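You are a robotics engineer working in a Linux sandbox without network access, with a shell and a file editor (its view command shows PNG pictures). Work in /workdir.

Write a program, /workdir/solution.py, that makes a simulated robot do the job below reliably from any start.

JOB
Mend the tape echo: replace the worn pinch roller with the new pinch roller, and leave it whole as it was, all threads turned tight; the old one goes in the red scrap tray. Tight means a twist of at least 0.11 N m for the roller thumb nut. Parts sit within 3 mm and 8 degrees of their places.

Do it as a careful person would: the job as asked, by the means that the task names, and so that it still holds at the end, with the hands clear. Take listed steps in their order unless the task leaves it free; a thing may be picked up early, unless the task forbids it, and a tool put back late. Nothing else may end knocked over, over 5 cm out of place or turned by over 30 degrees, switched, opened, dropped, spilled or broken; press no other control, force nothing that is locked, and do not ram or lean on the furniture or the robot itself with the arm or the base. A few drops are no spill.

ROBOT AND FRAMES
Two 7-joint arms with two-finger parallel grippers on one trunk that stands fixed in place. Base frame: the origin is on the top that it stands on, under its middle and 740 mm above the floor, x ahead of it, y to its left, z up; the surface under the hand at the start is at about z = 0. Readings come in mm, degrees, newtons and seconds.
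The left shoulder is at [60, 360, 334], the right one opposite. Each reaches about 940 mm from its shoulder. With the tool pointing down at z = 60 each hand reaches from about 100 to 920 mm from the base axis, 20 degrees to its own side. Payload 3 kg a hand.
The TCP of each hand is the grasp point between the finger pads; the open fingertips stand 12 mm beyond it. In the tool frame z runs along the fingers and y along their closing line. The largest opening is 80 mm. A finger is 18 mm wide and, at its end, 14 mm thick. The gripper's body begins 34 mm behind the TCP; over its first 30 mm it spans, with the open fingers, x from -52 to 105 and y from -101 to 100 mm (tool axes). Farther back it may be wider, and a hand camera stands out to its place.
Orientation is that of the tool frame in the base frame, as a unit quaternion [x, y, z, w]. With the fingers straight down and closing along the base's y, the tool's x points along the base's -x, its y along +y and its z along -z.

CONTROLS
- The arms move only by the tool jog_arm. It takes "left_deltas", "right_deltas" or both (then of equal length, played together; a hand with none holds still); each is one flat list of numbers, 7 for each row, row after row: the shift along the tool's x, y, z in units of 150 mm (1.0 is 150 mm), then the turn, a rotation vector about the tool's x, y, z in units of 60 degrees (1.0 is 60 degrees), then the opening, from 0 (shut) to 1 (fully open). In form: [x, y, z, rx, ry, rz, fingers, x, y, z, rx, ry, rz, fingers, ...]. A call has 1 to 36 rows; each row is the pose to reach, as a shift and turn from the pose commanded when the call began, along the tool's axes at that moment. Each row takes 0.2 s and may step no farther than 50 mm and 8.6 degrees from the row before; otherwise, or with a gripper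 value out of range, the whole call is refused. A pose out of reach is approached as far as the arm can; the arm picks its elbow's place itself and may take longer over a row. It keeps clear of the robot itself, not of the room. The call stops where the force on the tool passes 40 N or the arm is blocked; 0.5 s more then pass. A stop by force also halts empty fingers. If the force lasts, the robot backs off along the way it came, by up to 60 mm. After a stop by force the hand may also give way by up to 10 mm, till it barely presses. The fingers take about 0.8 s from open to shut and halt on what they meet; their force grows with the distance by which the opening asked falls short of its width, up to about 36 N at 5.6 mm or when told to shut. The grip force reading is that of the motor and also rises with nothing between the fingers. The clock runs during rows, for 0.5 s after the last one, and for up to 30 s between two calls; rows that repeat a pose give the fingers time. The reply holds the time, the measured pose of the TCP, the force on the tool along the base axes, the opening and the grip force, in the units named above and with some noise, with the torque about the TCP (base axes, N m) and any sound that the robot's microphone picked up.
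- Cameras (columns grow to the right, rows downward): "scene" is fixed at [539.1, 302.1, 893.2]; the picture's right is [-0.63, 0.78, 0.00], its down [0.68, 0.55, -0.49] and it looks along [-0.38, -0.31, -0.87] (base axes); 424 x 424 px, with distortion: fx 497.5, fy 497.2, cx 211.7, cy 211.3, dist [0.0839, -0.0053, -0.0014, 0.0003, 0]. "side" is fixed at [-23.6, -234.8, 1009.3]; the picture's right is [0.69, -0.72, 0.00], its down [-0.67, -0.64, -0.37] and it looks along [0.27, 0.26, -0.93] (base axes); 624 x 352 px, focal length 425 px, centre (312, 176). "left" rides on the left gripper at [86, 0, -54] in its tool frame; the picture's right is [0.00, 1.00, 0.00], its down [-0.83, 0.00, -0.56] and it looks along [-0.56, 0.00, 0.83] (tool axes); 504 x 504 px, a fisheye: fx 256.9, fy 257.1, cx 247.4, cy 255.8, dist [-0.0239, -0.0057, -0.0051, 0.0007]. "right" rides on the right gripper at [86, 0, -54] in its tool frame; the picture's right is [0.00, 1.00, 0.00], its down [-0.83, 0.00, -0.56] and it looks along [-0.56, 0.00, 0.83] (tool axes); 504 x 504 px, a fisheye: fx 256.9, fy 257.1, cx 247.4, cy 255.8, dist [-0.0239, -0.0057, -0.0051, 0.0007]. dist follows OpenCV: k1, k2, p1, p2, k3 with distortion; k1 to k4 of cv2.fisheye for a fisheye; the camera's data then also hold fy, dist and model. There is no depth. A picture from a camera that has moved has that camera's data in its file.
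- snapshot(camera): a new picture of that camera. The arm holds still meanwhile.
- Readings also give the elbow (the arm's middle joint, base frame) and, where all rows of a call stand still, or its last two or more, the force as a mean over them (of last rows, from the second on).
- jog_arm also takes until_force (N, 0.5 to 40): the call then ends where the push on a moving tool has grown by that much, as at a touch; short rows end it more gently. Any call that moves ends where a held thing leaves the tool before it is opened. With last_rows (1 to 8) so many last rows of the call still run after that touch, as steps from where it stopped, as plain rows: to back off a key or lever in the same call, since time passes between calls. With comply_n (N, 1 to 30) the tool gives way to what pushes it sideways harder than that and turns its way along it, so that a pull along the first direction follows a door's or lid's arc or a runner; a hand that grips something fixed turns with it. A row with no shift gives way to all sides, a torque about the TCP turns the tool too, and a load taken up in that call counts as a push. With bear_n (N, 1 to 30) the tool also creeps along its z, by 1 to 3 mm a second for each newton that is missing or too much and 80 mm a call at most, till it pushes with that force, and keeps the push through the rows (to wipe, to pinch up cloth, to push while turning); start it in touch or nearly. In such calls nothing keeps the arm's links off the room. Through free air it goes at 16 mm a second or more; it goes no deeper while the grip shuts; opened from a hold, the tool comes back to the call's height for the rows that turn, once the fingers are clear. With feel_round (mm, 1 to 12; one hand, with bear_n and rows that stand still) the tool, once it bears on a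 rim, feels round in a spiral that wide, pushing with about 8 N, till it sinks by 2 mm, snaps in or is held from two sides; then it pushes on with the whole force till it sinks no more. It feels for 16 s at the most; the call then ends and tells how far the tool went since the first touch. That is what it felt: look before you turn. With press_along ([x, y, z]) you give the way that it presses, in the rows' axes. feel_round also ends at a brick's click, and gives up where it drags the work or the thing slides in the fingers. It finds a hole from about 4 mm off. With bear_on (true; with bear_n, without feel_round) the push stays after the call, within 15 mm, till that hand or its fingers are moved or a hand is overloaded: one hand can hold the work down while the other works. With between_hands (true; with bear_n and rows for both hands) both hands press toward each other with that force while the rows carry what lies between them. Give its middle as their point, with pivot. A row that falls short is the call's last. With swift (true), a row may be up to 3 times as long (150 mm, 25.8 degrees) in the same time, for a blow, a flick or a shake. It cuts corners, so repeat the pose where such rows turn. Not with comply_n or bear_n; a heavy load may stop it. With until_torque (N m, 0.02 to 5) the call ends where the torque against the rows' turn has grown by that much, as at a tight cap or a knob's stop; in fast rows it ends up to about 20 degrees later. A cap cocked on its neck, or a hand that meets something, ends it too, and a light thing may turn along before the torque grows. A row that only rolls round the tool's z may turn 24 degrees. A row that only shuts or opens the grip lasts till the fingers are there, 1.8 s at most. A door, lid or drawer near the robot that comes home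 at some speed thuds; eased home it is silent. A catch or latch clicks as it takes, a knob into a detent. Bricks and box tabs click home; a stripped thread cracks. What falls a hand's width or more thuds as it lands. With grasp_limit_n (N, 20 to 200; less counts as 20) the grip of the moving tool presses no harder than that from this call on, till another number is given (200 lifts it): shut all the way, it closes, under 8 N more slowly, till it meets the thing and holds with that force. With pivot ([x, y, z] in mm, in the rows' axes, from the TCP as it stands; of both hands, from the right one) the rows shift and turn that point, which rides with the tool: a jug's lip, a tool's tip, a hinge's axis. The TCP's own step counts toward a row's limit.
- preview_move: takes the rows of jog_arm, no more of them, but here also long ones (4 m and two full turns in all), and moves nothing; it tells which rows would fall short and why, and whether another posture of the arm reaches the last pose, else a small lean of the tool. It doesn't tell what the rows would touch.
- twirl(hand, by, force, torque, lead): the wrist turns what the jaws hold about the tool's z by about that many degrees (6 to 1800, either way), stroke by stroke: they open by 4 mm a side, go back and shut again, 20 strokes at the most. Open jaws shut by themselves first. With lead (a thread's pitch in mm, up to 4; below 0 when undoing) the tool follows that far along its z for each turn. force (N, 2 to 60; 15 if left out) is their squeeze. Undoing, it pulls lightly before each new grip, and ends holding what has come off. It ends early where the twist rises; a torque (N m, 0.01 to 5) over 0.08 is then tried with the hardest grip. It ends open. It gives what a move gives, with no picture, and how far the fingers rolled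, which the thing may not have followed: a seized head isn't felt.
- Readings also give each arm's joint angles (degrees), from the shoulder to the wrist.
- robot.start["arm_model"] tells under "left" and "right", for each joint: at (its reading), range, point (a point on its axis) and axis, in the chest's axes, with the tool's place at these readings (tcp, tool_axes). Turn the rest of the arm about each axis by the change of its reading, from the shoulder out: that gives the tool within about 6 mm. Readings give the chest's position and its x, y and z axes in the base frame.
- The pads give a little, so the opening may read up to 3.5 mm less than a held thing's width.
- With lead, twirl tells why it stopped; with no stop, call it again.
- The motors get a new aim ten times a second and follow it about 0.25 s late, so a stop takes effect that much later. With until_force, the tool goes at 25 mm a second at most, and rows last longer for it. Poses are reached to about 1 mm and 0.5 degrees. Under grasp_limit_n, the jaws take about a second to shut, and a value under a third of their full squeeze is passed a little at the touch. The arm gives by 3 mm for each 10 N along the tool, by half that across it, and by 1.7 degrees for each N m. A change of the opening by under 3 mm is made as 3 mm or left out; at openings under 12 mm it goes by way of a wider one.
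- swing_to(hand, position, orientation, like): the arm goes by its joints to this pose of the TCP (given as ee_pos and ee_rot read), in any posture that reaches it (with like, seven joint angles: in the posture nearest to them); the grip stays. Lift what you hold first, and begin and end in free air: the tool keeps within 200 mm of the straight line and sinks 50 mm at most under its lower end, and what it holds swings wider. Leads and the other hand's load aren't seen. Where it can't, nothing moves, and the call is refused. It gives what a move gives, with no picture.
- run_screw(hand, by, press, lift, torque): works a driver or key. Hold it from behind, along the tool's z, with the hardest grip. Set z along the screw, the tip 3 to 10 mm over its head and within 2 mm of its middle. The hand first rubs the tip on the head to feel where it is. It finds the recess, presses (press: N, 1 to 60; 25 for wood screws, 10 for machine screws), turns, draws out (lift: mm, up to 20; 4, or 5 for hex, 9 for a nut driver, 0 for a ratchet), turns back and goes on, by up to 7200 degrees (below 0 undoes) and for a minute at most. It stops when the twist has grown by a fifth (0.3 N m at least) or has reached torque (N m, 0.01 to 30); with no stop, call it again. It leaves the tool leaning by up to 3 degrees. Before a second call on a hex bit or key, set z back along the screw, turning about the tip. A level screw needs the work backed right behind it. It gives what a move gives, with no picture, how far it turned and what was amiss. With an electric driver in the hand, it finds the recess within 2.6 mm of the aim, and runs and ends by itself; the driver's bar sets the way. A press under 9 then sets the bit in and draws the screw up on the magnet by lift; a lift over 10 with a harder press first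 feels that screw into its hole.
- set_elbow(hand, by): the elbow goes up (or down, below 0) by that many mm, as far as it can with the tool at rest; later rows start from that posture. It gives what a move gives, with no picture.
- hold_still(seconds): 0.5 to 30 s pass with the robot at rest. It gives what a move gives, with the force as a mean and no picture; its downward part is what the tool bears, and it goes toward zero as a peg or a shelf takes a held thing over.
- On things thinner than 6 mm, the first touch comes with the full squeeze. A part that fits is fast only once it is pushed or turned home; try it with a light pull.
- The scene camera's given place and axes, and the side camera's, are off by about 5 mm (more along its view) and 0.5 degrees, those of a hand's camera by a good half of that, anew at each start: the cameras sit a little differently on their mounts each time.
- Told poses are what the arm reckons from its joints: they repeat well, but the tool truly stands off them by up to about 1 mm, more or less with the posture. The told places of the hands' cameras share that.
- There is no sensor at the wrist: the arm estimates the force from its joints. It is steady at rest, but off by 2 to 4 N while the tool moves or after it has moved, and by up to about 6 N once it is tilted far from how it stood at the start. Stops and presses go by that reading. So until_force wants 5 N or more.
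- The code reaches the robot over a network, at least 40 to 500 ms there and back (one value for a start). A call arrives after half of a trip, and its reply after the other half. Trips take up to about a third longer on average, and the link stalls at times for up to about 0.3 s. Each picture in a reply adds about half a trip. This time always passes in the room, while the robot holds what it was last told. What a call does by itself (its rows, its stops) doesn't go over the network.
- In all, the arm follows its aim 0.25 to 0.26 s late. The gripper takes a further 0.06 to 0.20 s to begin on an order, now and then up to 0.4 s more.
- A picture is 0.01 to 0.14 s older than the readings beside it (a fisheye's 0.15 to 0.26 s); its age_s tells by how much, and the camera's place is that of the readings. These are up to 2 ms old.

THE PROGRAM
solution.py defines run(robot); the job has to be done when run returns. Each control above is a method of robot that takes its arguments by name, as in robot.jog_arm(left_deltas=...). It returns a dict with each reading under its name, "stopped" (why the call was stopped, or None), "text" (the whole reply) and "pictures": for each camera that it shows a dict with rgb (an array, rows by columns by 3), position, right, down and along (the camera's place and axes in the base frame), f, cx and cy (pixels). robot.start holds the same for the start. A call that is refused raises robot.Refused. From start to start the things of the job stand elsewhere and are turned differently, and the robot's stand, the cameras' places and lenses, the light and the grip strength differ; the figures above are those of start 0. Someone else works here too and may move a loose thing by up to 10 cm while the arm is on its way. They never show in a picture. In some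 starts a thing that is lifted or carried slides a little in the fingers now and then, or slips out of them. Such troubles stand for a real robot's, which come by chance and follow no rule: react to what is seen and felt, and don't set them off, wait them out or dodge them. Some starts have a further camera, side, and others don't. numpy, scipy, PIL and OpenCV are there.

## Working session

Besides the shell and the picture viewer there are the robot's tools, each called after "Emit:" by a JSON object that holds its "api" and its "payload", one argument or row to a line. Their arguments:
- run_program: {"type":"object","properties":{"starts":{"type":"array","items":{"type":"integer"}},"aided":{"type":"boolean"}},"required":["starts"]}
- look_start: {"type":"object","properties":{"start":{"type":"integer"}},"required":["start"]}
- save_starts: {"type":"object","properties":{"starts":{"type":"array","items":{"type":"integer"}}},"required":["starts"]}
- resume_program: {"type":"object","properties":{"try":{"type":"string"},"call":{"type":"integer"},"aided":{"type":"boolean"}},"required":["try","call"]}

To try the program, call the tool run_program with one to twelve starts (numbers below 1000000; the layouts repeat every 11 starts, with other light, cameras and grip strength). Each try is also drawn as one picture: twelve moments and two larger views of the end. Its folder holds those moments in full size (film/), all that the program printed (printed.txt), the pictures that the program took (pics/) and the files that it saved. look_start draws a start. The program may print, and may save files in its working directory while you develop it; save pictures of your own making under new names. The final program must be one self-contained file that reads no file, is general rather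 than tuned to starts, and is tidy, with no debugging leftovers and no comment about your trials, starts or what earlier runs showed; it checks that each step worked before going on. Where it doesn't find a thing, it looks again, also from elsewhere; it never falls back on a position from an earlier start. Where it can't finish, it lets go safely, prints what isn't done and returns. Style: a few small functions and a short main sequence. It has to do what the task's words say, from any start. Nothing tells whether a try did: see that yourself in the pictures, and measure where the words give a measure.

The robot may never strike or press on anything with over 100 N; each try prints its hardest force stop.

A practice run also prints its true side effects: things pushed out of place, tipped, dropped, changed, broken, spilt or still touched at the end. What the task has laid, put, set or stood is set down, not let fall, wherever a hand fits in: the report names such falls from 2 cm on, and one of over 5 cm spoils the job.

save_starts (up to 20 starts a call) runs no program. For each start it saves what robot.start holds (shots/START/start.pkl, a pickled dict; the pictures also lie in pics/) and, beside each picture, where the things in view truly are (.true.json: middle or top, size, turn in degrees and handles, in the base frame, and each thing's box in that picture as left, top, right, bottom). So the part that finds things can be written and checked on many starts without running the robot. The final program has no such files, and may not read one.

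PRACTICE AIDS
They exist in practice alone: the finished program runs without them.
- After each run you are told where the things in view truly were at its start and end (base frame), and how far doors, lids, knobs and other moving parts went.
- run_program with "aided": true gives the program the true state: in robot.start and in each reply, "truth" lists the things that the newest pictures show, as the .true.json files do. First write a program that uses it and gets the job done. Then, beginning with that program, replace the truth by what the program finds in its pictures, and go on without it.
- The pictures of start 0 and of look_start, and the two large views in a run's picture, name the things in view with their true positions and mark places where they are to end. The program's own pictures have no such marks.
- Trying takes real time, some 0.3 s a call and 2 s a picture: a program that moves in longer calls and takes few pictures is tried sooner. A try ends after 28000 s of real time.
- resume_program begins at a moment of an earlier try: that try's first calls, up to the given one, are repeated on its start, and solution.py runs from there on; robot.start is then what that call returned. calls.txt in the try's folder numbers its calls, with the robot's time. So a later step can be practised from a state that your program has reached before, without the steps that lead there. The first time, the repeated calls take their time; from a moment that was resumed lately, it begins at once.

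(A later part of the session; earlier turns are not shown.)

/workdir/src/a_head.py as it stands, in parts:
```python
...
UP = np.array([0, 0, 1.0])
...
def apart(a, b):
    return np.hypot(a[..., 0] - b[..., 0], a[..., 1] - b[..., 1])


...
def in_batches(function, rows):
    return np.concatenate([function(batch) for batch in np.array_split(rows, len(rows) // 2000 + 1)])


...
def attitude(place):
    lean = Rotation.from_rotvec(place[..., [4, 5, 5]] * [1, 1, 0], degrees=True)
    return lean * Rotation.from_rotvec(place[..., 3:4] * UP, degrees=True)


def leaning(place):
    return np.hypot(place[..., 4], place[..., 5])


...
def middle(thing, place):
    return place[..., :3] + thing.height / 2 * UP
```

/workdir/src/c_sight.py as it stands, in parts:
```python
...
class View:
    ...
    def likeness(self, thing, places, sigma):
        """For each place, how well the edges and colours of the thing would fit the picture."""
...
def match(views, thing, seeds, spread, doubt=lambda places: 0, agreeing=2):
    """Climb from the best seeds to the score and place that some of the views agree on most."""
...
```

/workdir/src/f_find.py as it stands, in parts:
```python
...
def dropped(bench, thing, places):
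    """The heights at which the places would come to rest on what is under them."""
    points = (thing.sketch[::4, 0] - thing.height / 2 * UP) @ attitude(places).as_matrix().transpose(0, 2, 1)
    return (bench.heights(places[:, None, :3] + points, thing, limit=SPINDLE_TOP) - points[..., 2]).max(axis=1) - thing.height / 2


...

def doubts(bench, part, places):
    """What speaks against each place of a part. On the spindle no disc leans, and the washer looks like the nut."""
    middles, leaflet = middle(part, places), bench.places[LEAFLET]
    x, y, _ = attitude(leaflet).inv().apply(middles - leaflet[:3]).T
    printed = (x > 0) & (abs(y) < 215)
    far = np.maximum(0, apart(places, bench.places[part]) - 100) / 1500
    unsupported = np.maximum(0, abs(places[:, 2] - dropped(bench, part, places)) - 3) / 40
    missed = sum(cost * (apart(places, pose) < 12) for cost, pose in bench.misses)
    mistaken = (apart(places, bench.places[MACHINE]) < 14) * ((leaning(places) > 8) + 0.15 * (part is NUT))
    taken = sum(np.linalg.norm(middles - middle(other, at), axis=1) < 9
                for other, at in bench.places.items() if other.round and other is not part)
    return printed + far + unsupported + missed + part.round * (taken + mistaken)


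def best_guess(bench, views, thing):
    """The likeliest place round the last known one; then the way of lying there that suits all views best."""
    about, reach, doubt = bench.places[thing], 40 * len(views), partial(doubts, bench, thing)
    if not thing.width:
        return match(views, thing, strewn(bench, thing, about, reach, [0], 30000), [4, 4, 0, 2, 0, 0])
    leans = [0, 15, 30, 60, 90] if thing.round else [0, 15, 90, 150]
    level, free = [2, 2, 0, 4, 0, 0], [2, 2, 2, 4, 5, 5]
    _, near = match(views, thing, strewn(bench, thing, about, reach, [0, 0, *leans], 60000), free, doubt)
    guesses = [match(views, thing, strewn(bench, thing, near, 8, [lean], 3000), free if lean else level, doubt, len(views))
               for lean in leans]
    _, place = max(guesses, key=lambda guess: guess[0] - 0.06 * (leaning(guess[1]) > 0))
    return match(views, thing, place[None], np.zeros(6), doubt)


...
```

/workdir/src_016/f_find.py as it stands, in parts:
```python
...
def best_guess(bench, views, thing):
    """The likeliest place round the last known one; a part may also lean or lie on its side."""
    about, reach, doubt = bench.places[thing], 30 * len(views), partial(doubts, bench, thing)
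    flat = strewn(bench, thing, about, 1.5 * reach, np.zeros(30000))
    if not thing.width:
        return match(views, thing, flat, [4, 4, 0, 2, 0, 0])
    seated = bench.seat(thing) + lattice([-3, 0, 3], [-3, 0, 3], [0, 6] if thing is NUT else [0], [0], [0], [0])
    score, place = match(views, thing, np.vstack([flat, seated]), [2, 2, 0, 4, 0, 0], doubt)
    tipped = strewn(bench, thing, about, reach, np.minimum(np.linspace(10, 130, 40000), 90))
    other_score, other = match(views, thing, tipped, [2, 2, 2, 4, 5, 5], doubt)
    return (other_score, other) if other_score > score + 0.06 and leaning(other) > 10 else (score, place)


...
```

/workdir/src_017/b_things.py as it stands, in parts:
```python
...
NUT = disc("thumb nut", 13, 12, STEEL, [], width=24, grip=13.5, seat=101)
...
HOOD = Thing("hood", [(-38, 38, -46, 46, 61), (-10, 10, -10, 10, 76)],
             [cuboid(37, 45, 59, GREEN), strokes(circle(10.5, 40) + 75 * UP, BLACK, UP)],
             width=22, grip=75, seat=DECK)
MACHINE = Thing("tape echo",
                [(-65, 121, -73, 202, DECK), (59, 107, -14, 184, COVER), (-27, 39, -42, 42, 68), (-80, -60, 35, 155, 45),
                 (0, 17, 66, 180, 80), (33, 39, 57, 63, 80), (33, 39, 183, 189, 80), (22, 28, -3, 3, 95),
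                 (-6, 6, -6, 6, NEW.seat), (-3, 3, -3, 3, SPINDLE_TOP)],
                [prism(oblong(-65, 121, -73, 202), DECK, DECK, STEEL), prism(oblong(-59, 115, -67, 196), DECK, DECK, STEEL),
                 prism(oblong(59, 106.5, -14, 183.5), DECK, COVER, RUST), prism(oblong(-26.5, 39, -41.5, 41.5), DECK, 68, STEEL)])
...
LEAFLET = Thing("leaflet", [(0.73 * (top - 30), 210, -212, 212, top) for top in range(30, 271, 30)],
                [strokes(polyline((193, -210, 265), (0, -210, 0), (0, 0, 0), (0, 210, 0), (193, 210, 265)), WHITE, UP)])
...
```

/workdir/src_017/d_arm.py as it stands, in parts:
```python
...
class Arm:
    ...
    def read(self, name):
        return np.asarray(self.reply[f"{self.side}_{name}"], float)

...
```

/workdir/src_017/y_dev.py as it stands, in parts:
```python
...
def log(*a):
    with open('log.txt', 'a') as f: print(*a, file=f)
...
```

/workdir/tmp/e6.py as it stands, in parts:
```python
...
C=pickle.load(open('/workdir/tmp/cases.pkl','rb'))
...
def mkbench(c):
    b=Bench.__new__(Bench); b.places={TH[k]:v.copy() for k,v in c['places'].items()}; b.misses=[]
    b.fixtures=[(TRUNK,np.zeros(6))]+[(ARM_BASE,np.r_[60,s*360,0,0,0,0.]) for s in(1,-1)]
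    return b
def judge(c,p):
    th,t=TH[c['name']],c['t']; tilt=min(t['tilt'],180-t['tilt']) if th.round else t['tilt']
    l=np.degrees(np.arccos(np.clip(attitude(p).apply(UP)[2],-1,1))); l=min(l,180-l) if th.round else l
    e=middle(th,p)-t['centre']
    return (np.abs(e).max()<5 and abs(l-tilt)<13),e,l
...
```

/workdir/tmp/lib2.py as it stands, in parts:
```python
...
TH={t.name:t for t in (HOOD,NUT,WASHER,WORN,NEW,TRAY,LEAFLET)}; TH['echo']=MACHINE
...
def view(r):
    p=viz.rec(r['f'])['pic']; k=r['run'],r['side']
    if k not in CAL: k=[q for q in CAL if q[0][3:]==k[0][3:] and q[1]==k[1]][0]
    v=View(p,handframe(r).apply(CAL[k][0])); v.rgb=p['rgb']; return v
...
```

```bash
cd /workdir && grep -n "in_batches" src/*.py | cut -c1-160; export OMP_NUM_THREADS=1; time python tmp/e6.py 3,4 disc 2>&1 | tee tmp/base_disc.txt
```

```text
src/a_head.py:44:def in_batches(function, rows):
src/c_sight.py:61:    best, chance = seeds[np.argsort(-in_batches(scores, seeds))[:16]], np.random.default_rng(0)
src/f_find.py:49:    places[:, 2] = in_batches(partial(dropped, bench, thing), places) if thing.width else 0
  1 47 new ro t  0 z 80 d 37 0s
  3 50 thumb  t  0 z107 d  1 0s
  5 54 new ro t  0 z  8 d 63 0s
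  7 60 thumb  t159 z 72 d 31 0s
 16 70 thumb  t157 z 72 d 32 | 3: ok 0.83 l 20 e  1 | 4: ok 0.90 l 21 e  1 19s
 42 73 worn r t  0 z 84 d 19 | 3: ok 0.77 l  0 e  1 | 4: ok 0.82 l  0 e  1 24s
 44 73 new ro t  0 z  8 d 59 | 3: ok 0.99 l  0 e  0 | 4: ok 1.00 l  0 e  0 24s
 45 73 new ro t  0 z 80 d 36 | 3: ok 0.73 l  0 e  1 | 4: ok 0.76 l  0 e  0 26s
 46 73 new ro t 41 z 80 d 72 | 3: ok 0.74 l 39 e  0 | 4: ok 0.74 l 39 e  1 25s
 58 75 washer t  0 z 96 d 18 | 3: ok 1.04 l  0 e  1 | 4: ok 1.08 l  0 e  1 20s
 59 75 washer t180 z 76 d 23 | 3: ok 1.17 l  0 e  1 | 4: ok 1.17 l  0 e  1 19s
 60 75 washer t180 z 76 d  9 | 3: ok 1.15 l  0 e  1 | 4: ok 1.15 l  0 e  1 19s
 61 75 worn r t  0 z 80 d 39 | 3: ok 0.92 l  0 e  1 | 4: ok 0.92 l  0 e  0 25s
 89 77 worn r t  0 z  8 d 55 | 3: ok 1.03 l  0 e  1 | 4: ok 1.02 l  0 e  1 27s
 90 77 new ro t  0 z  8 d 33 | 3: ok 0.88 l  0 e  1 | 4: ok 0.88 l  0 e  1 25s
 91 77 thumb  t158 z 72 d 43 | 3: XX 0.63 l  0 e 47 | 4: ok 0.78 l 20 e  2 20s
 93 78 worn r t  0 z 84 d  1 | 3: ok 0.85 l  0 e  2 | 4: ok 0.83 l  0 e  2 27s
 94 78 worn r t  0 z 70 d 62 | 3: ok 0.99 l  3 e  2 | 4: ok 1.00 l  3 e  2 26s
102 79 new ro t  0 z  8 d  2 | 3: ok 0.95 l  0 e  1 | 4: ok 0.95 l  0 e  1 26s
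106 80 washer t 20 z 71 d  1 | 3: ok 1.17 l 21 e  1 | 4: ok 1.17 l 19 e  1 20s
110 80 thumb  t180 z 74 d 26 | 3: ok 1.00 l  0 e  0 | 4: ok 1.00 l  0 e  0 20s
112 80 thumb  t 57 z 75 d 31 | 3: ok 0.81 l 56 e  0 | 4: XX 0.56 l  0 e 53 20s
113 80 washer t 10 z 74 d 49 | 3: ok 1.13 l  0 e  1 | 4: ok 1.17 l  8 e  0 20s
114 80 washer t 20 z 71 d  2 | 3: ok 1.16 l 21 e  1 | 4: ok 1.17 l 20 e  1 21s
134 84 thumb  t159 z 72 d 28 | 3: ok 0.84 l 20 e  2 9s
135 84 new ro t  0 z  8 d  1 | 3: ok 0.89 l  0 e  1 11s
136 84 new ro t  0 z 80 d 38 | 3: ok 0.87 l  0 e  2 12s
137 84 new ro t 73 z 83 d 37 | 3: ok 0.69 l 72 e  1 12s
139 84 washer t  0 z 72 d 43 | 3: ok 1.04 l  5 e  2 9s
140 84 washer t  0 z 72 d  1 | 3: ok 1.02 l  0 e  0 9s
141 84 thumb  t  0 z 78 d 70 | 3: ok 0.88 l  0 e  0 9s
147 89 thumb  t 90 z 74 d 33 | 3: XX 0.72 l  0 e 40 9s
149 89 new ro t  0 z  8 d 53 | 3: ok 1.01 l  0 e  1 11s
150 89 new ro t  0 z  8 d 62 | 3: ok 1.04 l  0 e  1 11s
151 89 thumb  t 90 z 84 d 85 | 3: XX 0.59 l  0 e 73 9s
154 91 worn r t  0 z 84 d 38 | 3: ok 0.92 l  0 e  1 11s
155 91 washer t165 z 69 d 51 | 3: ok 1.09 l 16 e  1 9s
156 91 thumb  t146 z 74 d 58 | 3: XX 0.59 l 56 e 61 | 4: ok 0.99 l 34 e  2 19s
157 91 thumb  t  0 z 78 d 33 | 3: ok 1.06 l  0 e  0 9s
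160 92 washer t159 z 71 d 56 | 3: ok 1.17 l 22 e  2 9s
real	5m19.793s
user	10m24.091s
sys	0m7.328s
```

```bash
cd /workdir/tmp && cat e7.py; export OMP_NUM_THREADS=1; python e7.py 91 112 147 151 156
```

```text
from e6 import *
ims=[]
for i in map(int,sys.argv[1:]):
    c=C[i]; th=TH[c['name']]; b=mkbench(c); V=[view(r) for r in c['recs']]; t=c['t']; tilt=min(t['tilt'],180-t['tilt']) if th.round else t['tilt']
    a=np.radians(np.arange(0,360,10)); seeds=np.array([[*t['centre'][:2],t['centre'][2]-th.height/2,0,tilt*np.cos(x),tilt*np.sin(x)] for x in a])
    s,q=match(V,th,seeds,[1,1,1,0,3,3]); s2,p=best_guess(b,V,th)
    for nm,z in('true',q),('got',p): print(i,nm,z,'each',np.array([v.likeness(th,z[None],.5)[0] for v in V]),'doubt',doubts(b,th,z[None]),'drop',dropped(b,th,z[None]),'off spindle %.1f'%apart(z,b.places[MACHINE]))
    for r in c['recs'][:4]: ims.append(viz.gain(viz.persp(viz.rec(r['f'])['pic'],t['centre'],40,350),.6))
viz.save('/workdir/tmp/a.png',viz.grid(ims,4))
91 true [ 218.86 -136.94   65.53    0.     13.61    8.42] each [0.77 0.42 0.56 0.87] doubt [0.02] drop [69.48] off spindle 44.0
91 got [ 218.12 -137.45   64.98 -120.04    6.2    18.66] each [0.72 0.46 0.71 0.84] doubt [0.] drop [66.76] off spindle 43.3
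112 true [ 290.79 -153.33   69.15    0.    -20.4   -53.31] each [0.79 0.81 0.82 0.53] doubt [0.] drop [69.54] off spindle 55.1
112 got [ 238.44 -143.66  100.     69.72    0.      0.  ] each [0.64 0.64 0.53 0.78] doubt [0.15] drop [100.] off spindle 1.8
147 true [285.58 -16.81  68.37   0.    22.71 -96.53] each [0.46 1.   0.54] doubt [0.16] drop [77.65] off spindle 53.5
147 got [243.92 -45.12 100.    98.69   0.     0.  ] each [0.58 1.16 0.55] doubt [0.15] drop [100.] off spindle 4.3
151 true [284.01  30.39  77.56   0.    57.08 -71.35] each [0.92 0.74 0.83] doubt [0.] drop [78.07] off spindle 85.9
151 got [ 247.3   -42.51  100.   -136.24    0.      0.  ] each [0.96 0.53 0.51] doubt [0.15] drop [100.] off spindle 5.0
156 true [ 296.09 -140.75   66.13    0.    -15.75  -29.62] each [0.83 0.91 0.34 1.08] doubt [0.] drop [67.4] off spindle 58.9
156 got [ 296.33 -140.7    65.93  131.18  -15.73  -29.62] each [0.84 0.92 0.36 1.06] doubt [0.] drop [67.77] off spindle 59.1
```

```bash
cd /workdir && python - <<'E'
import glob,re,numpy as np
from collections import defaultdict
D=defaultdict(list)
for f in glob.glob('runs/01[5-7]_*/log.txt'):
    leg=False
    for l in open(f):
        if ' LEG ' in l: leg=True
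        m=re.match(r'\s+M (.*?) (\d+) views (\d+) score (\S+)',l)
        if m and int(m[2])>=3 and (not leg or m[1]=='tape echo'): D[(m[1],'search' if leg else 'survey',int(m[2]))].append(float(m[4]))
        elif m and int(m[2])==1: D[(m[1],'find',1)].append(float(m[4]))
for k in sorted(D): print(k,len(D[k]),np.round(np.percentile(D[k],[0,5,10,25,50,100]),2))
E
```

```text
('hood', 'find', 1) 181 [0.26 0.45 0.51 0.69 0.86 1.05]
('hood', 'survey', 3) 36 [0.85 0.88 0.92 0.94 0.96 1.03]
('leaflet', 'survey', 3) 36 [0.86 0.88 0.9  0.92 0.94 1.04]
('new roller', 'find', 1) 129 [0.09 0.25 0.26 0.36 0.66 1.07]
('new roller', 'survey', 3) 36 [0.6  0.65 0.68 0.71 0.76 0.82]
('open finger pads', 'find', 1) 72 [0.94 0.96 0.98 1.02 1.05 1.28]
('tape echo', 'find', 1) 80 [0.45 0.48 0.51 0.57 0.68 0.8 ]
('tape echo', 'search', 3) 70 [0.48 0.5  0.52 0.58 0.76 0.88]
('tape echo', 'search', 4) 16 [0.5  0.5  0.5  0.52 0.54 0.61]
('tape echo', 'search', 5) 4 [0.53 0.53 0.53 0.54 0.55 0.55]
('tape echo', 'survey', 3) 36 [0.57 0.59 0.59 0.6  0.62 0.7 ]
('thumb nut', 'find', 1) 172 [0.41 0.54 0.64 0.75 0.8  1.2 ]
('tray', 'find', 1) 18 [0.6  0.66 0.69 0.71 0.76 0.94]
('tray', 'survey', 3) 36 [0.77 0.81 0.84 0.96 1.01 1.09]
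('washer', 'find', 1) 142 [0.39 0.6  0.77 0.91 0.96 1.17]
('worn roller', 'find', 1) 87 [0.53 0.66 0.67 0.72 0.8  1.02]
```

```bash
cd /workdir && cat > tmp/e9.py <<'E'
from e6 import *
import e6
CELL=float(os.environ.get('CELL',0)); NB=int(os.environ.get('NB',16)); W=float(os.environ.get('W',0)); CEN=float(os.environ.get('CEN',0)); RNG=[0]
_rng=np.random.default_rng
np.random.default_rng=lambda s=0:_rng(RNG[0])
def match(views, thing, seeds, spread, doubt=lambda places: 0, agreeing=2):
    def scores(places, sigma=2):
        each=np.sort([view.likeness(thing, places, sigma) for view in views], axis=0)[-agreeing:]
        return each.mean(axis=0) - W*each.std(axis=0) - doubt(places)
    ranked=seeds[np.argsort(-in_batches(scores, seeds))]
    if CELL and len(seeds)>10000:
        best=ranked[np.sort(np.unique(ranked[:, :2]//CELL,axis=0,return_index=True)[1])[:NB]]
    else: best=ranked[:16]
    chance = np.random.default_rng(0)
    for sigma, size in zip((2, 2, 1, 1, 1, 0.5, 0.5, 0.5, 0.5, 0.5), 0.73 ** np.arange(10)):
        tries = np.concatenate([[best], best + size * chance.normal(size=(40, *best.shape)) * spread])
        found = scores(tries.reshape(-1, 6), sigma).reshape(len(tries), -1)
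        best = tries[found.argmax(axis=0), np.arange(len(best))]
    return found.max(), best[found.max(axis=0).argmax()]
e6.match=match
_d=doubts
def doubts(bench,part,places):
    off=apart(places,bench.places[MACHINE])
    return _d(bench,part,places)+CEN*part.round*(off<14)*np.maximum(0,off-1.5)
e6.doubts=doubts
def job(a):
    i,r=a; RNG[0]=r; c=C[i]; th=TH[c['name']]; b=mkbench(c); V=[view(x) for x in c['recs']][:3]
    sc,p=e6.best_guess(b,V,th); ok,e,l=judge(c,p)
    return '%s%.2f%s'%('ok' if ok else 'XX',sc,'' if ok else '(%d,l%d)'%(np.abs(e).max(),l))
if __name__=='__main__':
    from multiprocessing import Pool
    cv2.setNumThreads(1); ids=[int(x) for x in sys.argv[2:]]; R=int(sys.argv[1])
    with Pool(2) as P: res=P.map(job,[(i,r) for i in ids for r in range(R)],1)
    for k,i in enumerate(ids): print(i,' '.join(res[k*R:(k+1)*R]))
    print('total ok',sum(r[0]=='o' for r in res),len(res))
E
cd tmp; export OMP_NUM_THREADS=1; IDS="91 112 147 151 156 134"
echo base; python e9.py 3 $IDS; echo W; W=0.5 CEN=0.07 python e9.py 3 $IDS; echo W+cell; W=0.5 CEN=0.07 CELL=8 NB=32 python e9.py 3 $IDS
```

```text
base
91 XX0.63(47,l0) XX0.63(47,l0) XX0.63(47,l0)
112 ok0.81 ok0.81 ok0.81
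147 XX0.72(40,l0) XX0.72(40,l0) XX0.72(40,l0)
151 XX0.59(72,l0) XX0.59(72,l0) XX0.59(72,l0)
156 XX0.59(60,l55) ok0.90 XX0.65(38,l82)
134 ok0.84 ok0.84 ok0.84
total ok 7 18
W
91 XX0.51(85,l0) ok0.71 ok0.71
112 ok0.80 ok0.80 ok0.80
147 XX0.60(39,l57) XX0.60(39,l57) XX0.40(65,l0)
151 XX0.52(32,l65) XX0.52(33,l65) XX0.52(32,l58)
156 XX0.55(35,l83) ok0.87 XX0.56(60,l55)
134 ok0.80 ok0.79 ok0.79
total ok 9 18
W+cell
91 ok0.71 ok0.71 ok0.71
112 ok0.80 ok0.80 ok0.80
147 XX0.60(39,l57) ok0.62 XX0.57(80,l73)
151 XX0.52(33,l66) XX0.53(33,l65) ok0.84
156 XX0.66(29,l87) ok0.87 XX0.58(101,l70)
134 ok0.80 ok0.79 ok0.79
total ok 12 18
```

```bash
cd /workdir && python - <<'E'
s=open('tmp/e9.py').read()
a=s.index('    ranked=seeds'); b=s.index('e6.match=match')
s=s[:a]+'''    best, found, chance = seeds, in_batches(lambda p: scores(p, S0), seeds), np.random.default_rng(0)
    for step, sigma in enumerate((2, 2, 1, 1, 1, 0.5, 0.5, 0.5, 0.5, 0.5)):
        best = best[np.argsort(-found)[:max(16, len(seeds) // DIV >> step)]]
        tries = np.concatenate([[best], best + 0.73 ** step * chance.normal(size=(40, *best.shape)) * spread])
        each = in_batches(lambda p: scores(p, sigma), tries.reshape(-1, 6)).reshape(len(tries), -1)
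        found, best = each.max(axis=0), tries[each.argmax(axis=0), np.arange(len(best))]
    return found.max(), best[found.argmax()]
DIV=int(os.environ.get('DIV',200)); S0=float(os.environ.get('S0',2)); RE=float(os.environ.get('RE',1))
_s=strewn
def strewn(bench,thing,about,reach,leans,count): return _s(bench,thing,about,reach*(RE if count>10000 else 1),leans,count)
e6.strewn=strewn
'''+s[b:]
open('tmp/e10.py','w').write(s)
E
cd tmp; export OMP_NUM_THREADS=1; IDS="91 112 147 151 156 134"; export W=0.5 CEN=0.07
echo halving; time python e10.py 3 $IDS; echo halving re.5; RE=0.5 python e10.py 3 $IDS;  echo halving re.5 s3; S0=3 RE=0.5 python e10.py 3 $IDS
```

```text
halving
91 ok0.71 ok0.71 ok0.71
112 ok0.80 ok0.80 ok0.81
147 XX0.62(39,l55) ok0.62 XX0.60(39,l57)
151 ok0.84 XX0.52(33,l64) ok0.84
156 ok0.87 ok0.87 ok0.87
134 ok0.79 ok0.79 ok0.80
total ok 15 18
halving re.5
91 ok0.71 ok0.71 XX0.58(84,l85)
112 ok0.80 ok0.80 ok0.80
147 XX0.60(39,l57) XX0.60(39,l57) XX0.60(39,l58)
151 ok0.84 ok0.84 ok0.84
156 ok0.88 ok0.87 ok0.87
134 ok0.79 ok0.79 ok0.79
total ok 14 18
halving re.5 s3
91 ok0.71 XX0.58(84,l85) XX0.58(84,l85)
112 ok0.80 ok0.80 ok0.80
147 XX0.61(39,l55) XX0.59(39,l58) XX0.62(39,l55)
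151 XX0.52(32,l64) XX0.53(33,l63) XX0.51(32,l59)
156 ok0.88 ok0.88 ok0.87
134 ok0.79 ok0.79 ok0.79
total ok 10 18
real	1m39.012s
user	3m14.064s
sys	0m0.448s
```

```bash
cd /workdir/tmp; export OMP_NUM_THREADS=1; IDS="91 112 147 151 156 134"; echo W0; W=0 CEN=0.07 RE=0.75 python e10.py 4 $IDS; echo W.5;  W=0.5 CEN=0.07 RE=0.75 python e10.py 4 $IDS
```

```text
W0
91 ok0.72 ok0.72 ok0.72 ok0.72
112 ok0.81 ok0.81 ok0.81 ok0.81
147 XX0.66(34,l7) XX0.66(34,l7) XX0.66(34,l6) ok0.78
151 ok0.87 XX0.65(103,l59) XX0.63(31,l52) ok0.87
156 ok0.90 ok0.90 ok0.90 ok0.90
134 ok0.84 ok0.84 ok0.84 ok0.84
total ok 19 24
W.5
91 XX0.51(85,l0) XX0.66(36,l59) ok0.71 ok0.71
112 ok0.81 ok0.80 ok0.81 ok0.81
147 ok0.62 XX0.60(39,l58) XX0.59(39,l58) ok0.62
151 ok0.84 ok0.84 XX0.52(32,l59) ok0.84
156 ok0.88 ok0.87 ok0.87 ok0.87
134 ok0.79 ok0.79 ok0.79 ok0.79
total ok 19 24
```

```bash
cd /workdir && python - <<'E'
def sub(f,a,b):
    s=open(f).read(); assert s.count(a)==1,(f,a,s.count(a)); open(f,'w').write(s.replace(a,b))
s=open('src/c_sight.py').read()
a=s.index('def match(')
s=s[:a]+'''def match(views, thing, seeds, spread, doubt=lambda places: 0, agreeing=2):
    """Climb from ever fewer of the seeds to the score and place that some of the views agree on most."""
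    def scores(sigma, places):
        return np.sort([view.likeness(thing, places, sigma) for view in views], axis=0)[-agreeing:].mean(axis=0) - doubt(places)

    best, found, chance = seeds, in_batches(partial(scores, 2), seeds), np.random.default_rng(0)
    for step, sigma in enumerate((2, 2, 1, 1, 1, 0.5, 0.5, 0.5, 0.5, 0.5)):
        best = best[np.argsort(-found)[:max(16, len(seeds) // (200 * 2 ** step))]]
        tries = np.concatenate([[best], best + 0.73 ** step * chance.normal(size=(40, *best.shape)) * spread])
        each = in_batches(partial(scores, sigma), tries.reshape(-1, 6)).reshape(len(tries), -1)
        found, best = each.max(axis=0), tries[each.argmax(axis=0), np.arange(len(best))]
    return found.max(), best[found.argmax()]
'''
open('src/c_sight.py','w').write(s)
s=open('src/f_find.py').read()
a=s.index('def doubts('); b=s.index('def best_guess(')
s=s[:a]+'''def doubts(bench, part, places):
    """What speaks against each place of a part. A disc sits squarely on the spindle, and much looks like the nut."""
    middles, leaflet, off = middle(part, places), bench.places[LEAFLET], apart(places, bench.places[MACHINE])
    x, y, _ = attitude(leaflet).inv().apply(middles - leaflet[:3]).T
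    printed = (x > 0) & (abs(y) < 215)
    far = np.maximum(0, apart(places, bench.places[part]) - 100) / 1500
    unsupported = np.maximum(0, abs(places[:, 2] - dropped(bench, part, places)) - 3) / 40
    missed = sum(cost * (apart(places, pose) < 12) for cost, pose in bench.misses)
    mistaken = 0.12 * (part is NUT) * (1 + (off < 14))
    askew = (off < 14) * ((leaning(places) > 8) + np.maximum(0, off - 1.5) / 14)
    taken = sum(np.linalg.norm(middles - middle(other, at), axis=1) < 9
                for other, at in bench.places.items() if other.round and other is not part)
    return printed + far + unsupported + missed + mistaken + part.round * (askew + taken)


'''+s[b:]
s=s.replace('40 * len(views), partial','30 * len(views), partial')
open('src/f_find.py','w').write(s)
E
export OMP_NUM_THREADS=1; time python tmp/e6.py 3,4 disc 2>&1 > tmp/new_disc.txt; grep -v " 0s$" tmp/new_disc.txt
```

```text
 16 70 thumb  t157 z 72 d 32 | 3: ok 0.71 l 20 e  1 | 4: ok 0.78 l 21 e  1 23s
 42 73 worn r t  0 z 84 d 19 | 3: ok 0.77 l  0 e  1 | 4: ok 0.82 l  0 e  1 30s
 44 73 new ro t  0 z  8 d 59 | 3: ok 0.99 l  0 e  0 | 4: ok 1.00 l  0 e  0 26s
 45 73 new ro t  0 z 80 d 36 | 3: ok 0.73 l  0 e  1 | 4: ok 0.76 l  0 e  0 29s
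 46 73 new ro t 41 z 80 d 72 | 3: ok 0.74 l 39 e  0 | 4: ok 0.74 l 39 e  1 28s
 58 75 washer t  0 z 96 d 18 | 3: ok 1.01 l  0 e  1 | 4: ok 1.00 l  0 e  1 23s
 59 75 washer t180 z 76 d 23 | 3: ok 1.17 l  0 e  1 | 4: ok 1.17 l  0 e  1 23s
 60 75 washer t180 z 76 d  9 | 3: ok 1.15 l  0 e  1 | 4: ok 1.15 l  0 e  1 23s
 61 75 worn r t  0 z 80 d 39 | 3: ok 0.92 l  0 e  1 | 4: ok 0.92 l  0 e  0 30s
 89 77 worn r t  0 z  8 d 55 | 3: ok 1.02 l  0 e  1 | 4: ok 1.02 l  0 e  1 29s
 90 77 new ro t  0 z  8 d 33 | 3: ok 0.88 l  0 e  1 | 4: ok 0.88 l  0 e  1 29s
 91 77 thumb  t158 z 72 d 43 | 3: ok 0.60 l 20 e  1 | 4: ok 0.66 l 20 e  2 23s
 93 78 worn r t  0 z 84 d  1 | 3: ok 0.72 l  0 e  1 | 4: ok 0.71 l  0 e  1 29s
 94 78 worn r t  0 z 70 d 62 | 3: ok 0.99 l  3 e  2 | 4: ok 1.00 l  3 e  2 28s
102 79 new ro t  0 z  8 d  2 | 3: ok 0.95 l  0 e  1 | 4: ok 0.95 l  0 e  1 30s
106 80 washer t 20 z 71 d  1 | 3: ok 1.17 l 20 e  1 | 4: ok 1.17 l 20 e  0 23s
110 80 thumb  t180 z 74 d 26 | 3: ok 0.88 l  0 e  0 | 4: ok 0.88 l  0 e  0 23s
112 80 thumb  t 57 z 75 d 31 | 3: ok 0.69 l 56 e  0 | 4: ok 0.69 l 55 e  1 24s
113 80 washer t 10 z 74 d 49 | 3: ok 1.17 l  8 e  1 | 4: ok 1.16 l  8 e  0 24s
114 80 washer t 20 z 71 d  2 | 3: ok 1.17 l 19 e  1 | 4: ok 1.16 l 22 e  1 24s
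134 84 thumb  t159 z 72 d 28 | 3: ok 0.72 l 20 e  2 11s
135 84 new ro t  0 z  8 d  1 | 3: ok 0.89 l  0 e  1 12s
136 84 new ro t  0 z 80 d 38 | 3: ok 0.87 l  0 e  2 13s
137 84 new ro t 73 z 83 d 37 | 3: ok 0.69 l 72 e  2 12s
139 84 washer t  0 z 72 d 43 | 3: ok 1.05 l  5 e  2 10s
140 84 washer t  0 z 72 d  1 | 3: ok 1.02 l  0 e  0 10s
141 84 thumb  t  0 z 78 d 70 | 3: ok 0.76 l  0 e  0 10s
147 89 thumb  t 90 z 74 d 33 | 3: ok 0.66 l 82 e  1 10s
149 89 new ro t  0 z  8 d 53 | 3: ok 1.01 l  0 e  1 12s
150 89 new ro t  0 z  8 d 62 | 3: ok 1.04 l  0 e  1 12s
151 89 thumb  t 90 z 84 d 85 | 3: ok 0.75 l 89 e  1 10s
154 91 worn r t  0 z 84 d 38 | 3: ok 0.92 l  0 e  1 13s
155 91 washer t165 z 69 d 51 | 3: ok 1.10 l 16 e  1 10s
156 91 thumb  t146 z 74 d 58 | 3: ok 0.78 l 33 e  1 | 4: ok 0.87 l 33 e  2 21s
157 91 thumb  t  0 z 78 d 33 | 3: ok 0.94 l  0 e  0 10s
160 92 washer t159 z 71 d 56 | 3: ok 1.17 l 21 e  2 9s
real	6m0.458s
user	11m42.514s
sys	0m10.003s
```

```bash
cd /workdir && export OMP_NUM_THREADS=1; time python tmp/e6.py 3 hood 2>&1 | grep -v " 0s$"; cat tmp/fake.py
```

```text
  8 67 hood   t  0 z102 d  0 | 3: ok 1.03 l  0 e  2 22s
 11 70 hood   t  0 z102 d  1 | 3: ok 0.96 l  0 e  2 22s
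 13 70 hood   t 90 z 38 d173 | 3: XX 1.10 l 89 e 15 20s
 15 70 hood   t  0 z 38 d 42 | 3: ok 1.04 l  0 e  0 20s
 18 71 hood   t  0 z102 d  1 | 3: ok 0.86 l  0 e  2 22s
 19 71 hood   t 90 z110 d 73 | 3: ok 0.87 l 91 e  2 20s
 22 72 hood   t153 z 39 d118 | 3: ok 0.98 l152 e  0 22s
 27 72 hood   t146 z 38 d 32 | 3: ok 1.07 l144 e  1 21s
 28 72 hood   t 90 z 38 d 54 | 3: ok 1.14 l 90 e  1 21s
 37 73 hood   t  8 z107 d 57 | 3: ok 1.02 l  8 e  2 22s
 47 74 hood   t146 z 38 d 93 | 3: ok 1.01 l146 e  2 24s
 49 74 hood   t146 z 38 d  7 | 3: ok 1.01 l147 e  1 22s
 52 74 hood   t146 z 38 d 10 | 3: ok 1.08 l144 e  2 24s
 56 74 hood   t146 z 38 d  3 | 3: ok 1.05 l144 e  1 24s
 63 75 hood   t  0 z 38 d 15 | 3: ok 1.06 l  0 e  1 23s
 64 75 hood   t 90 z 46 d317 | 3: XX 0.27 l  0 e360 24s
 66 75 hood   t  0 z 38 d 75 | 3: ok 1.00 l  0 e  1 23s
 67 76 hood   t  0 z102 d 17 | 3: ok 0.98 l  0 e  2 23s
 69 76 hood   t  4 z103 d 76 | 3: ok 0.76 l  0 e  3 24s
 70 76 hood   t146 z 38 d194 | 3: ok 0.90 l145 e  2 24s
 71 76 hood   t146 z 38 d 30 | 3: ok 1.15 l144 e  1 23s
 72 76 hood   t146 z 38 d 32 | 3: ok 1.14 l144 e  1 24s
 77 76 hood   t146 z 38 d  2 | 3: ok 1.08 l144 e  2 23s
 78 76 hood   t154 z 39 d 32 | 3: ok 1.05 l152 e  2 23s
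 80 76 hood   t149 z 39 d 20 | 3: ok 0.89 l148 e  1 21s
 84 77 hood   t  0 z100 d  1 | 3: ok 1.04 l  0 e  1 23s
 86 77 hood   t 11 z107 d 40 | 3: ok 1.04 l 11 e  1 23s
 92 78 hood   t  0 z102 d 55 | 3: ok 0.95 l  0 e  2 23s
 96 79 hood   t  0 z100 d  1 | 3: ok 0.93 l  0 e  1 23s
103 80 hood   t  0 z102 d 54 | 3: ok 0.95 l  0 e  2 24s
104 80 hood   t  8 z112 d 66 | 3: ok 0.96 l  7 e  0 23s
105 80 hood   t 26 z113 d 31 | 3: ok 0.96 l 27 e  1 23s
109 80 hood   t  0 z 38 d 39 | 3: ok 1.02 l  0 e  1 22s
116 81 hood   t  0 z102 d 36 | 3: ok 0.89 l  0 e  2 22s
117 81 hood   t153 z 39 d191 | 3: ok 0.59 l154 e  1 22s
129 81 hood   t153 z 39 d 32 | 3: ok 1.13 l151 e  2 21s
131 82 hood   t  0 z110 d 48 | 3: ok 0.99 l  0 e  1 23s
132 83 hood   t 90 z110 d 64 | 3: ok 1.02 l 90 e  1 23s
133 84 hood   t  5 z105 d 72 | 3: ok 0.93 l  5 e  1 23s
142 85 hood   t  5 z105 d 66 | 3: ok 1.04 l  5 e  1 23s
143 86 hood   t146 z 38 d147 | 3: ok 0.99 l144 e  1 21s
144 87 hood   t146 z 38 d126 | 3: ok 0.99 l144 e  1 21s
145 88 hood   t 90 z 38 d120 | 3: ok 0.86 l 92 e  2 23s
146 89 hood   t  5 z105 d 66 | 3: ok 1.06 l  5 e  1 24s
153 90 hood   t 90 z 38 d236 | 3: XX 0.76 l 89 e 16 23s
158 91 hood   t 90 z 46 d333 | 3: XX 0.39 l  0 e309 23s
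159 91 hood   t  0 z 38 d 29 | 3: ok 0.99 l  0 e  1 22s
162 93 hood   t150 z 40 d120 | 3: XX 0.64 l144 e 15 23s
import sys,json,glob,pickle,time,os
os.chdir('/workdir/tmp'); sys.path[:0]=['/workdir']
import viz
exec(open('/workdir/solution.py').read())
I=pickle.load(open('index.pkl','rb')); CAL=pickle.load(open('cal_c.pkl','rb'))
log=lambda *a:None
class Rb: Refused=Exception
ims=[]
for n in range(34,45):
    rs=[r for r in I if r['run']=='012_start%d'%n and r['note'] is None]
    rb=Rb(); rb.start=pickle.load(open(f'/workdir/shots/{n%11}/start.pkl','rb'))
    it=iter(rs)
    def look(s):
        r=next(it); return View(viz.rec(r['f'])['pic'],Rotation.from_quat(r['last']['ee_rot']).apply(CAL[r['run'],r['side']][0]))
    Arm.look=look; Arm.calibrate=lambda s:None
    Arm.follow=lambda s,way,**k:(setattr(s,'pose',way[-1]),setattr(s,'resting',False),True)[2] if len(way) else True
    Arm.can_follow=lambda s,way:True
    Arm.rest=lambda s:(setattr(s,'pose',np.array([340,1.08*s.shoulder[1],620,0,0.])),setattr(s,'resting',True))
    b=Bench(rb); t=time.time(); survey(b)
    print(n%11,'machine',b.places[MACHINE],'%.1f'%(time.time()-t),len(b.fixtures))
    g=lattice(range(-100,760,4),range(-820,820,4),[0]).reshape(215,-1,3); H=b.heights(g,None,limit=1000)
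    im=cv2.applyColorMap(np.uint8(np.clip(H*1.5,0,255)),cv2.COLORMAP_TURBO)
    for part,aim in ((HOOD,'aside'),(NUT,'aside'),(WASHER,'aside'),(WORN,'tray'),(NEW,'seat'),(WASHER,'seat'),(NUT,'seat'),(HOOD,'seat')):
        for k in range(3):
            t=time.time(); leg=next_leg(b,part,aim); t=time.time()-t
            w=np.array(way_between(b,leg.arm,leg.take,leg.give,part))
            if part in (HOOD,WORN,NEW) and not (part is HOOD and aim=='seat'): print('    ',part.name,leg.arm.side,'%.2f'%leg.cost,leg.take,leg.give,'%.1fs'%t,np.round(w[::2,2]-part.grip).astype(int))
            else: print('    ',part.name,leg.arm.side,'%.2f'%leg.cost,end=';' if part is not HOOD else '\n')
            b.places[part]=settled(part,b.places[part],leg); leg.arm.follow([leg.give])
            if aim=='aside' and part is HOOD: cv2.circle(im,(int(leg.goal[1]+820)//4,int(leg.goal[0]+100)//4),12,(255,255,255))
            if arrived(b,part,aim): break
    ims.append(im)
cv2.imwrite('a.png',viz.grid(ims,3))
real	9m14.798s
user	17m36.119s
sys	0m32.352s
```

```bash
cd /workdir && export OMP_NUM_THREADS=1; cat > tmp/e11.py <<'E'
from e6 import *
import e6
RNG=[0]; _rng=np.random.default_rng
np.random.default_rng=lambda s=0:_rng(RNG[0])
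_s=strewn; RE=float(os.environ.get('RE',8)); CO=int(os.environ.get('CO',3000))
def strewn(bench,thing,about,reach,leans,count): return _s(bench,thing,about,reach if count>10000 else RE,leans,count if count>10000 else CO)
e6.strewn=strewn
def job(a):
    i,r=a; RNG[0]=r; c=C[i]; th=TH[c['name']]; b=mkbench(c); V=[view(x) for x in c['recs']][:3]
    sc,p=e6.best_guess(b,V,th); ok,e,l=judge(c,p)
    return '%s%.2f%s'%('ok' if ok else 'XX',sc,'' if ok else '(%d,l%d)'%(np.abs(e).max(),l))
if __name__=='__main__':
    from multiprocessing import Pool
    cv2.setNumThreads(1); ids=[int(x) for x in sys.argv[2:]]; R=int(sys.argv[1])
    with Pool(2) as P: res=P.map(job,[(i,r) for i in ids for r in range(R)],1)
    for k,i in enumerate(ids): print(i,' '.join(res[k*R:(k+1)*R]))
    print('total ok',sum(r[0]=='o' for r in res),len(res))
E
cd tmp; python e11.py 2 13 153 162 145; RE=14 CO=8000 python e11.py 2 13 153 162 145; python e7.py 13 153 162
```

```text
13 XX1.10(14,l89) XX1.10(14,l89)
153 XX0.76(15,l89) XX0.77(15,l89)
162 XX0.64(15,l144) XX0.61(19,l140)
145 ok0.86 XX0.86(17,l89)
total ok 1 8
13 XX1.10(14,l89) XX1.10(14,l89)
153 XX0.77(16,l89) XX0.77(16,l89)
162 XX0.65(15,l144) XX0.63(18,l139)
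145 ok0.86 ok0.86
total ok 2 8
13 true [ 475.6  -239.41    1.49    0.    -64.46   64.07] each [0.62 0.33 0.62 0.3 ] doubt [0.44] drop [20.06] off spindle 318.2
13 got [ 486.74 -249.99   -1.12  125.4    72.25   52.5 ] each [1.15 1.16 0.82 1.05] doubt [0.06] drop [-0.07] off spindle 333.5
153 true [ 239.93 -303.21    3.11    0.     90.54   -1.47] each [0.65 0.31 0.56] doubt [0.14] drop [7.79] off spindle 342.6
153 got [ 245.2  -314.62   -1.63  -74.59   85.8    25.23] each [0.82 0.7  0.9 ] doubt [0.1] drop [0.13] off spindle 353.8
162 true [ 364.06  -77.27    0.94    0.     -1.71 -147.99] each [0.66 0.86 0.89] doubt [0.64] drop [29.22] off spindle 167.8
162 got [ 357.45  -76.     17.23    2.47    0.99 -144.33] each [0.62 0.46 0.68] doubt [0.01] drop [20.18] off spindle 161.4
```

View /workdir/tmp/a.png

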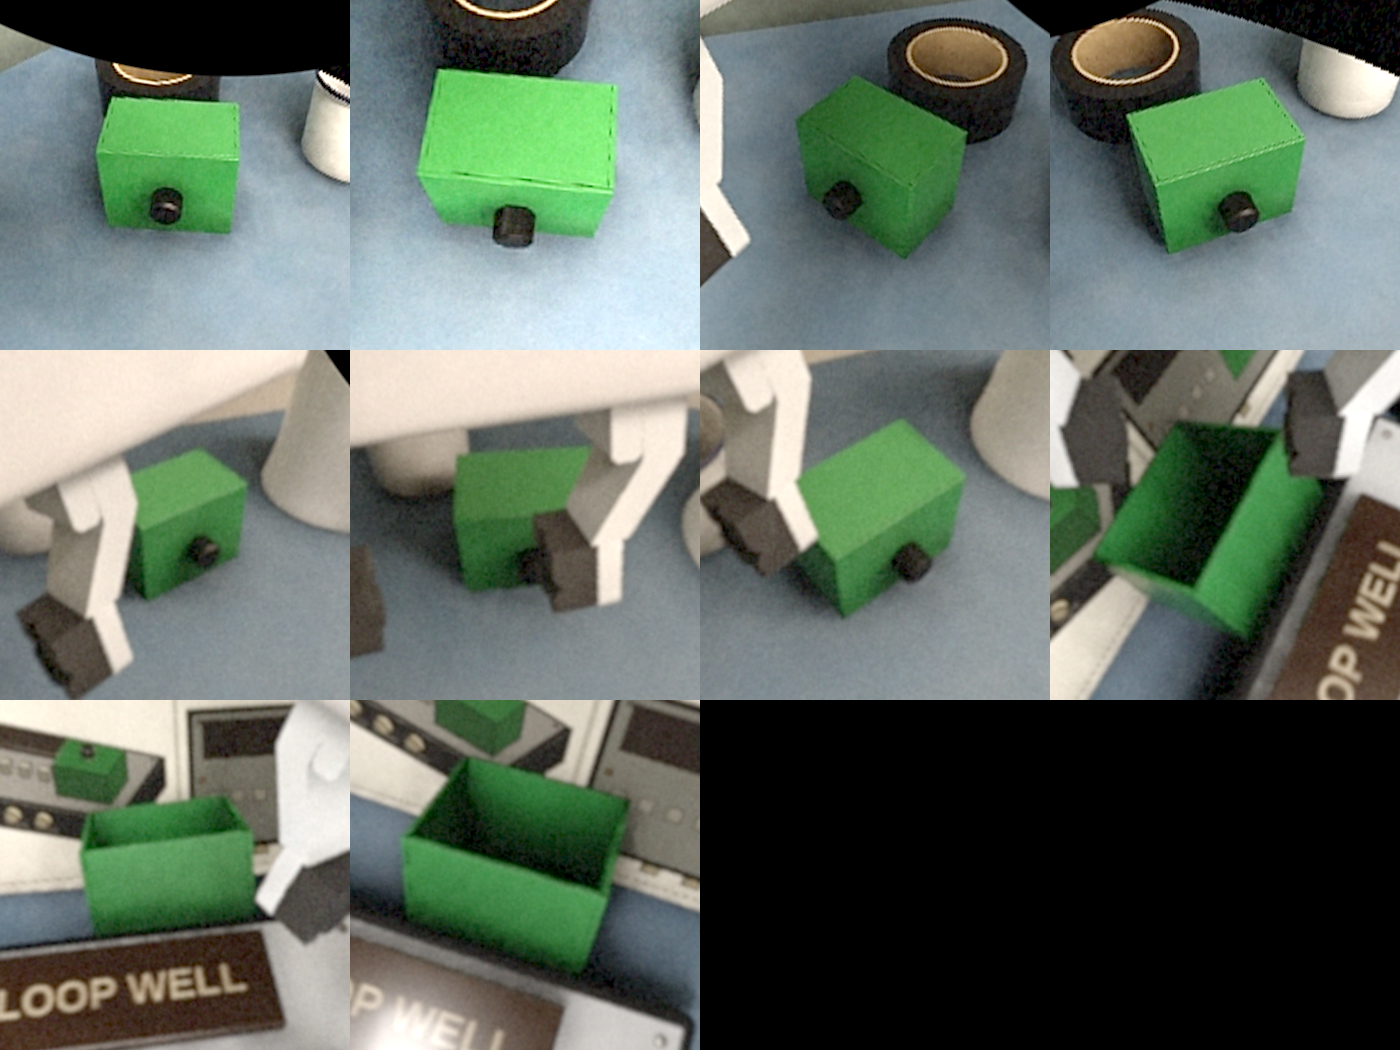

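```bash
cd /workdir/tmp && export OMP_NUM_THREADS=1; cat > e12.py <<'E'
from e6 import *
for i in map(int,sys.argv[1:]):
    c=C[i]; th=HOOD; b=mkbench(c); V=[view(r) for r in c['recs']][:3]; t=c['t']
    seeds=strewn(b,th,np.r_[t['centre'][:2],0,0,0,0.],1,[t['tilt']],3000); seeds[:,2]=t['centre'][2]-38
    s,q=match(V,th,seeds,[.3,.3,.3,3,3,3],agreeing=3); s2,p=best_guess(b,V,th)
    for nm,z in('true',q),('got',p): print(i,nm,z,'axis',attitude(z).apply(UP),'each',np.array([v.likeness(th,z[None],.5)[0] for v in V]),'doubt',doubts(b,th,z[None]),'drop',dropped(b,th,z[None]))
    print('   fixtures near', [(k.name,v) for k,v in b.places.items() if apart(v,q)<200])
E
python e12.py 13 153 162
```

```text
13 true [ 476.12 -235.87   -0.36  -53.34  -73.14  -53.35] axis [-0.59  0.81 -0.01] each [1.   1.02 0.75] doubt [0.05] drop [-0.53]
13 got [ 486.43 -249.61   -0.3   -53.96   71.91   52.78] axis [ 0.59 -0.81  0.01] each [1.15 1.17 0.81] doubt [0.06] drop [-0.29]
   fixtures near [('hood', array([ 362.3 , -103.7 ,    0.  ,   15.76,    0.  ,    0.  ]))]
153 true [ 240.44 -297.98   -1.01  -72.59  -86.97  -25.55] axis [-0.28  0.96 -0.01] each [0.72 0.65 0.83] doubt [0.09] drop [-0.15]
153 got [ 245.2  -314.62   -1.63  -74.59   85.8    25.23] axis [ 0.28 -0.96  0.01] each [0.82 0.7  0.9 ] doubt [0.1] drop [0.13]
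   fixtures near []
162 true [ 364.44  -78.94    1.62 -170.91    7.4  -148.25] axis [-0.52 -0.03 -0.85] each [0.74 0.85 0.9 ] doubt [0.67] drop [30.97]
162 got [ 357.45  -76.     17.23    2.47    0.99 -144.33] axis [-0.58 -0.   -0.81] each [0.62 0.46 0.68] doubt [0.01] drop [20.18]
   fixtures near [('hood', array([259.9 , -21.  ,   0.  ,  -2.37,   0.  ,   0.  ])), ('new roller', array([ 293.23, -245.38,    0.  ,    4.33,    0.  ,    0.  ])), ('leaflet', array([386.75, -41.49,   0.  ,  -3.92,   0.  ,   0.  ])), ('tape echo', array([197.64, -98.55,   0.  ,  -2.37,   0.  ,   0.  ])), ('thumb nut', array([197.64, -98.55, 101.  ,  -2.37,   0.  ,   0.  ])), ('washer', array([197.64, -98.55,  92.  ,  -2.37,   0.  ,   0.  ])), ('worn roller', array([197.64, -98.55,  76.  ,  -2.37,   0.  ,   0.  ]))]
```

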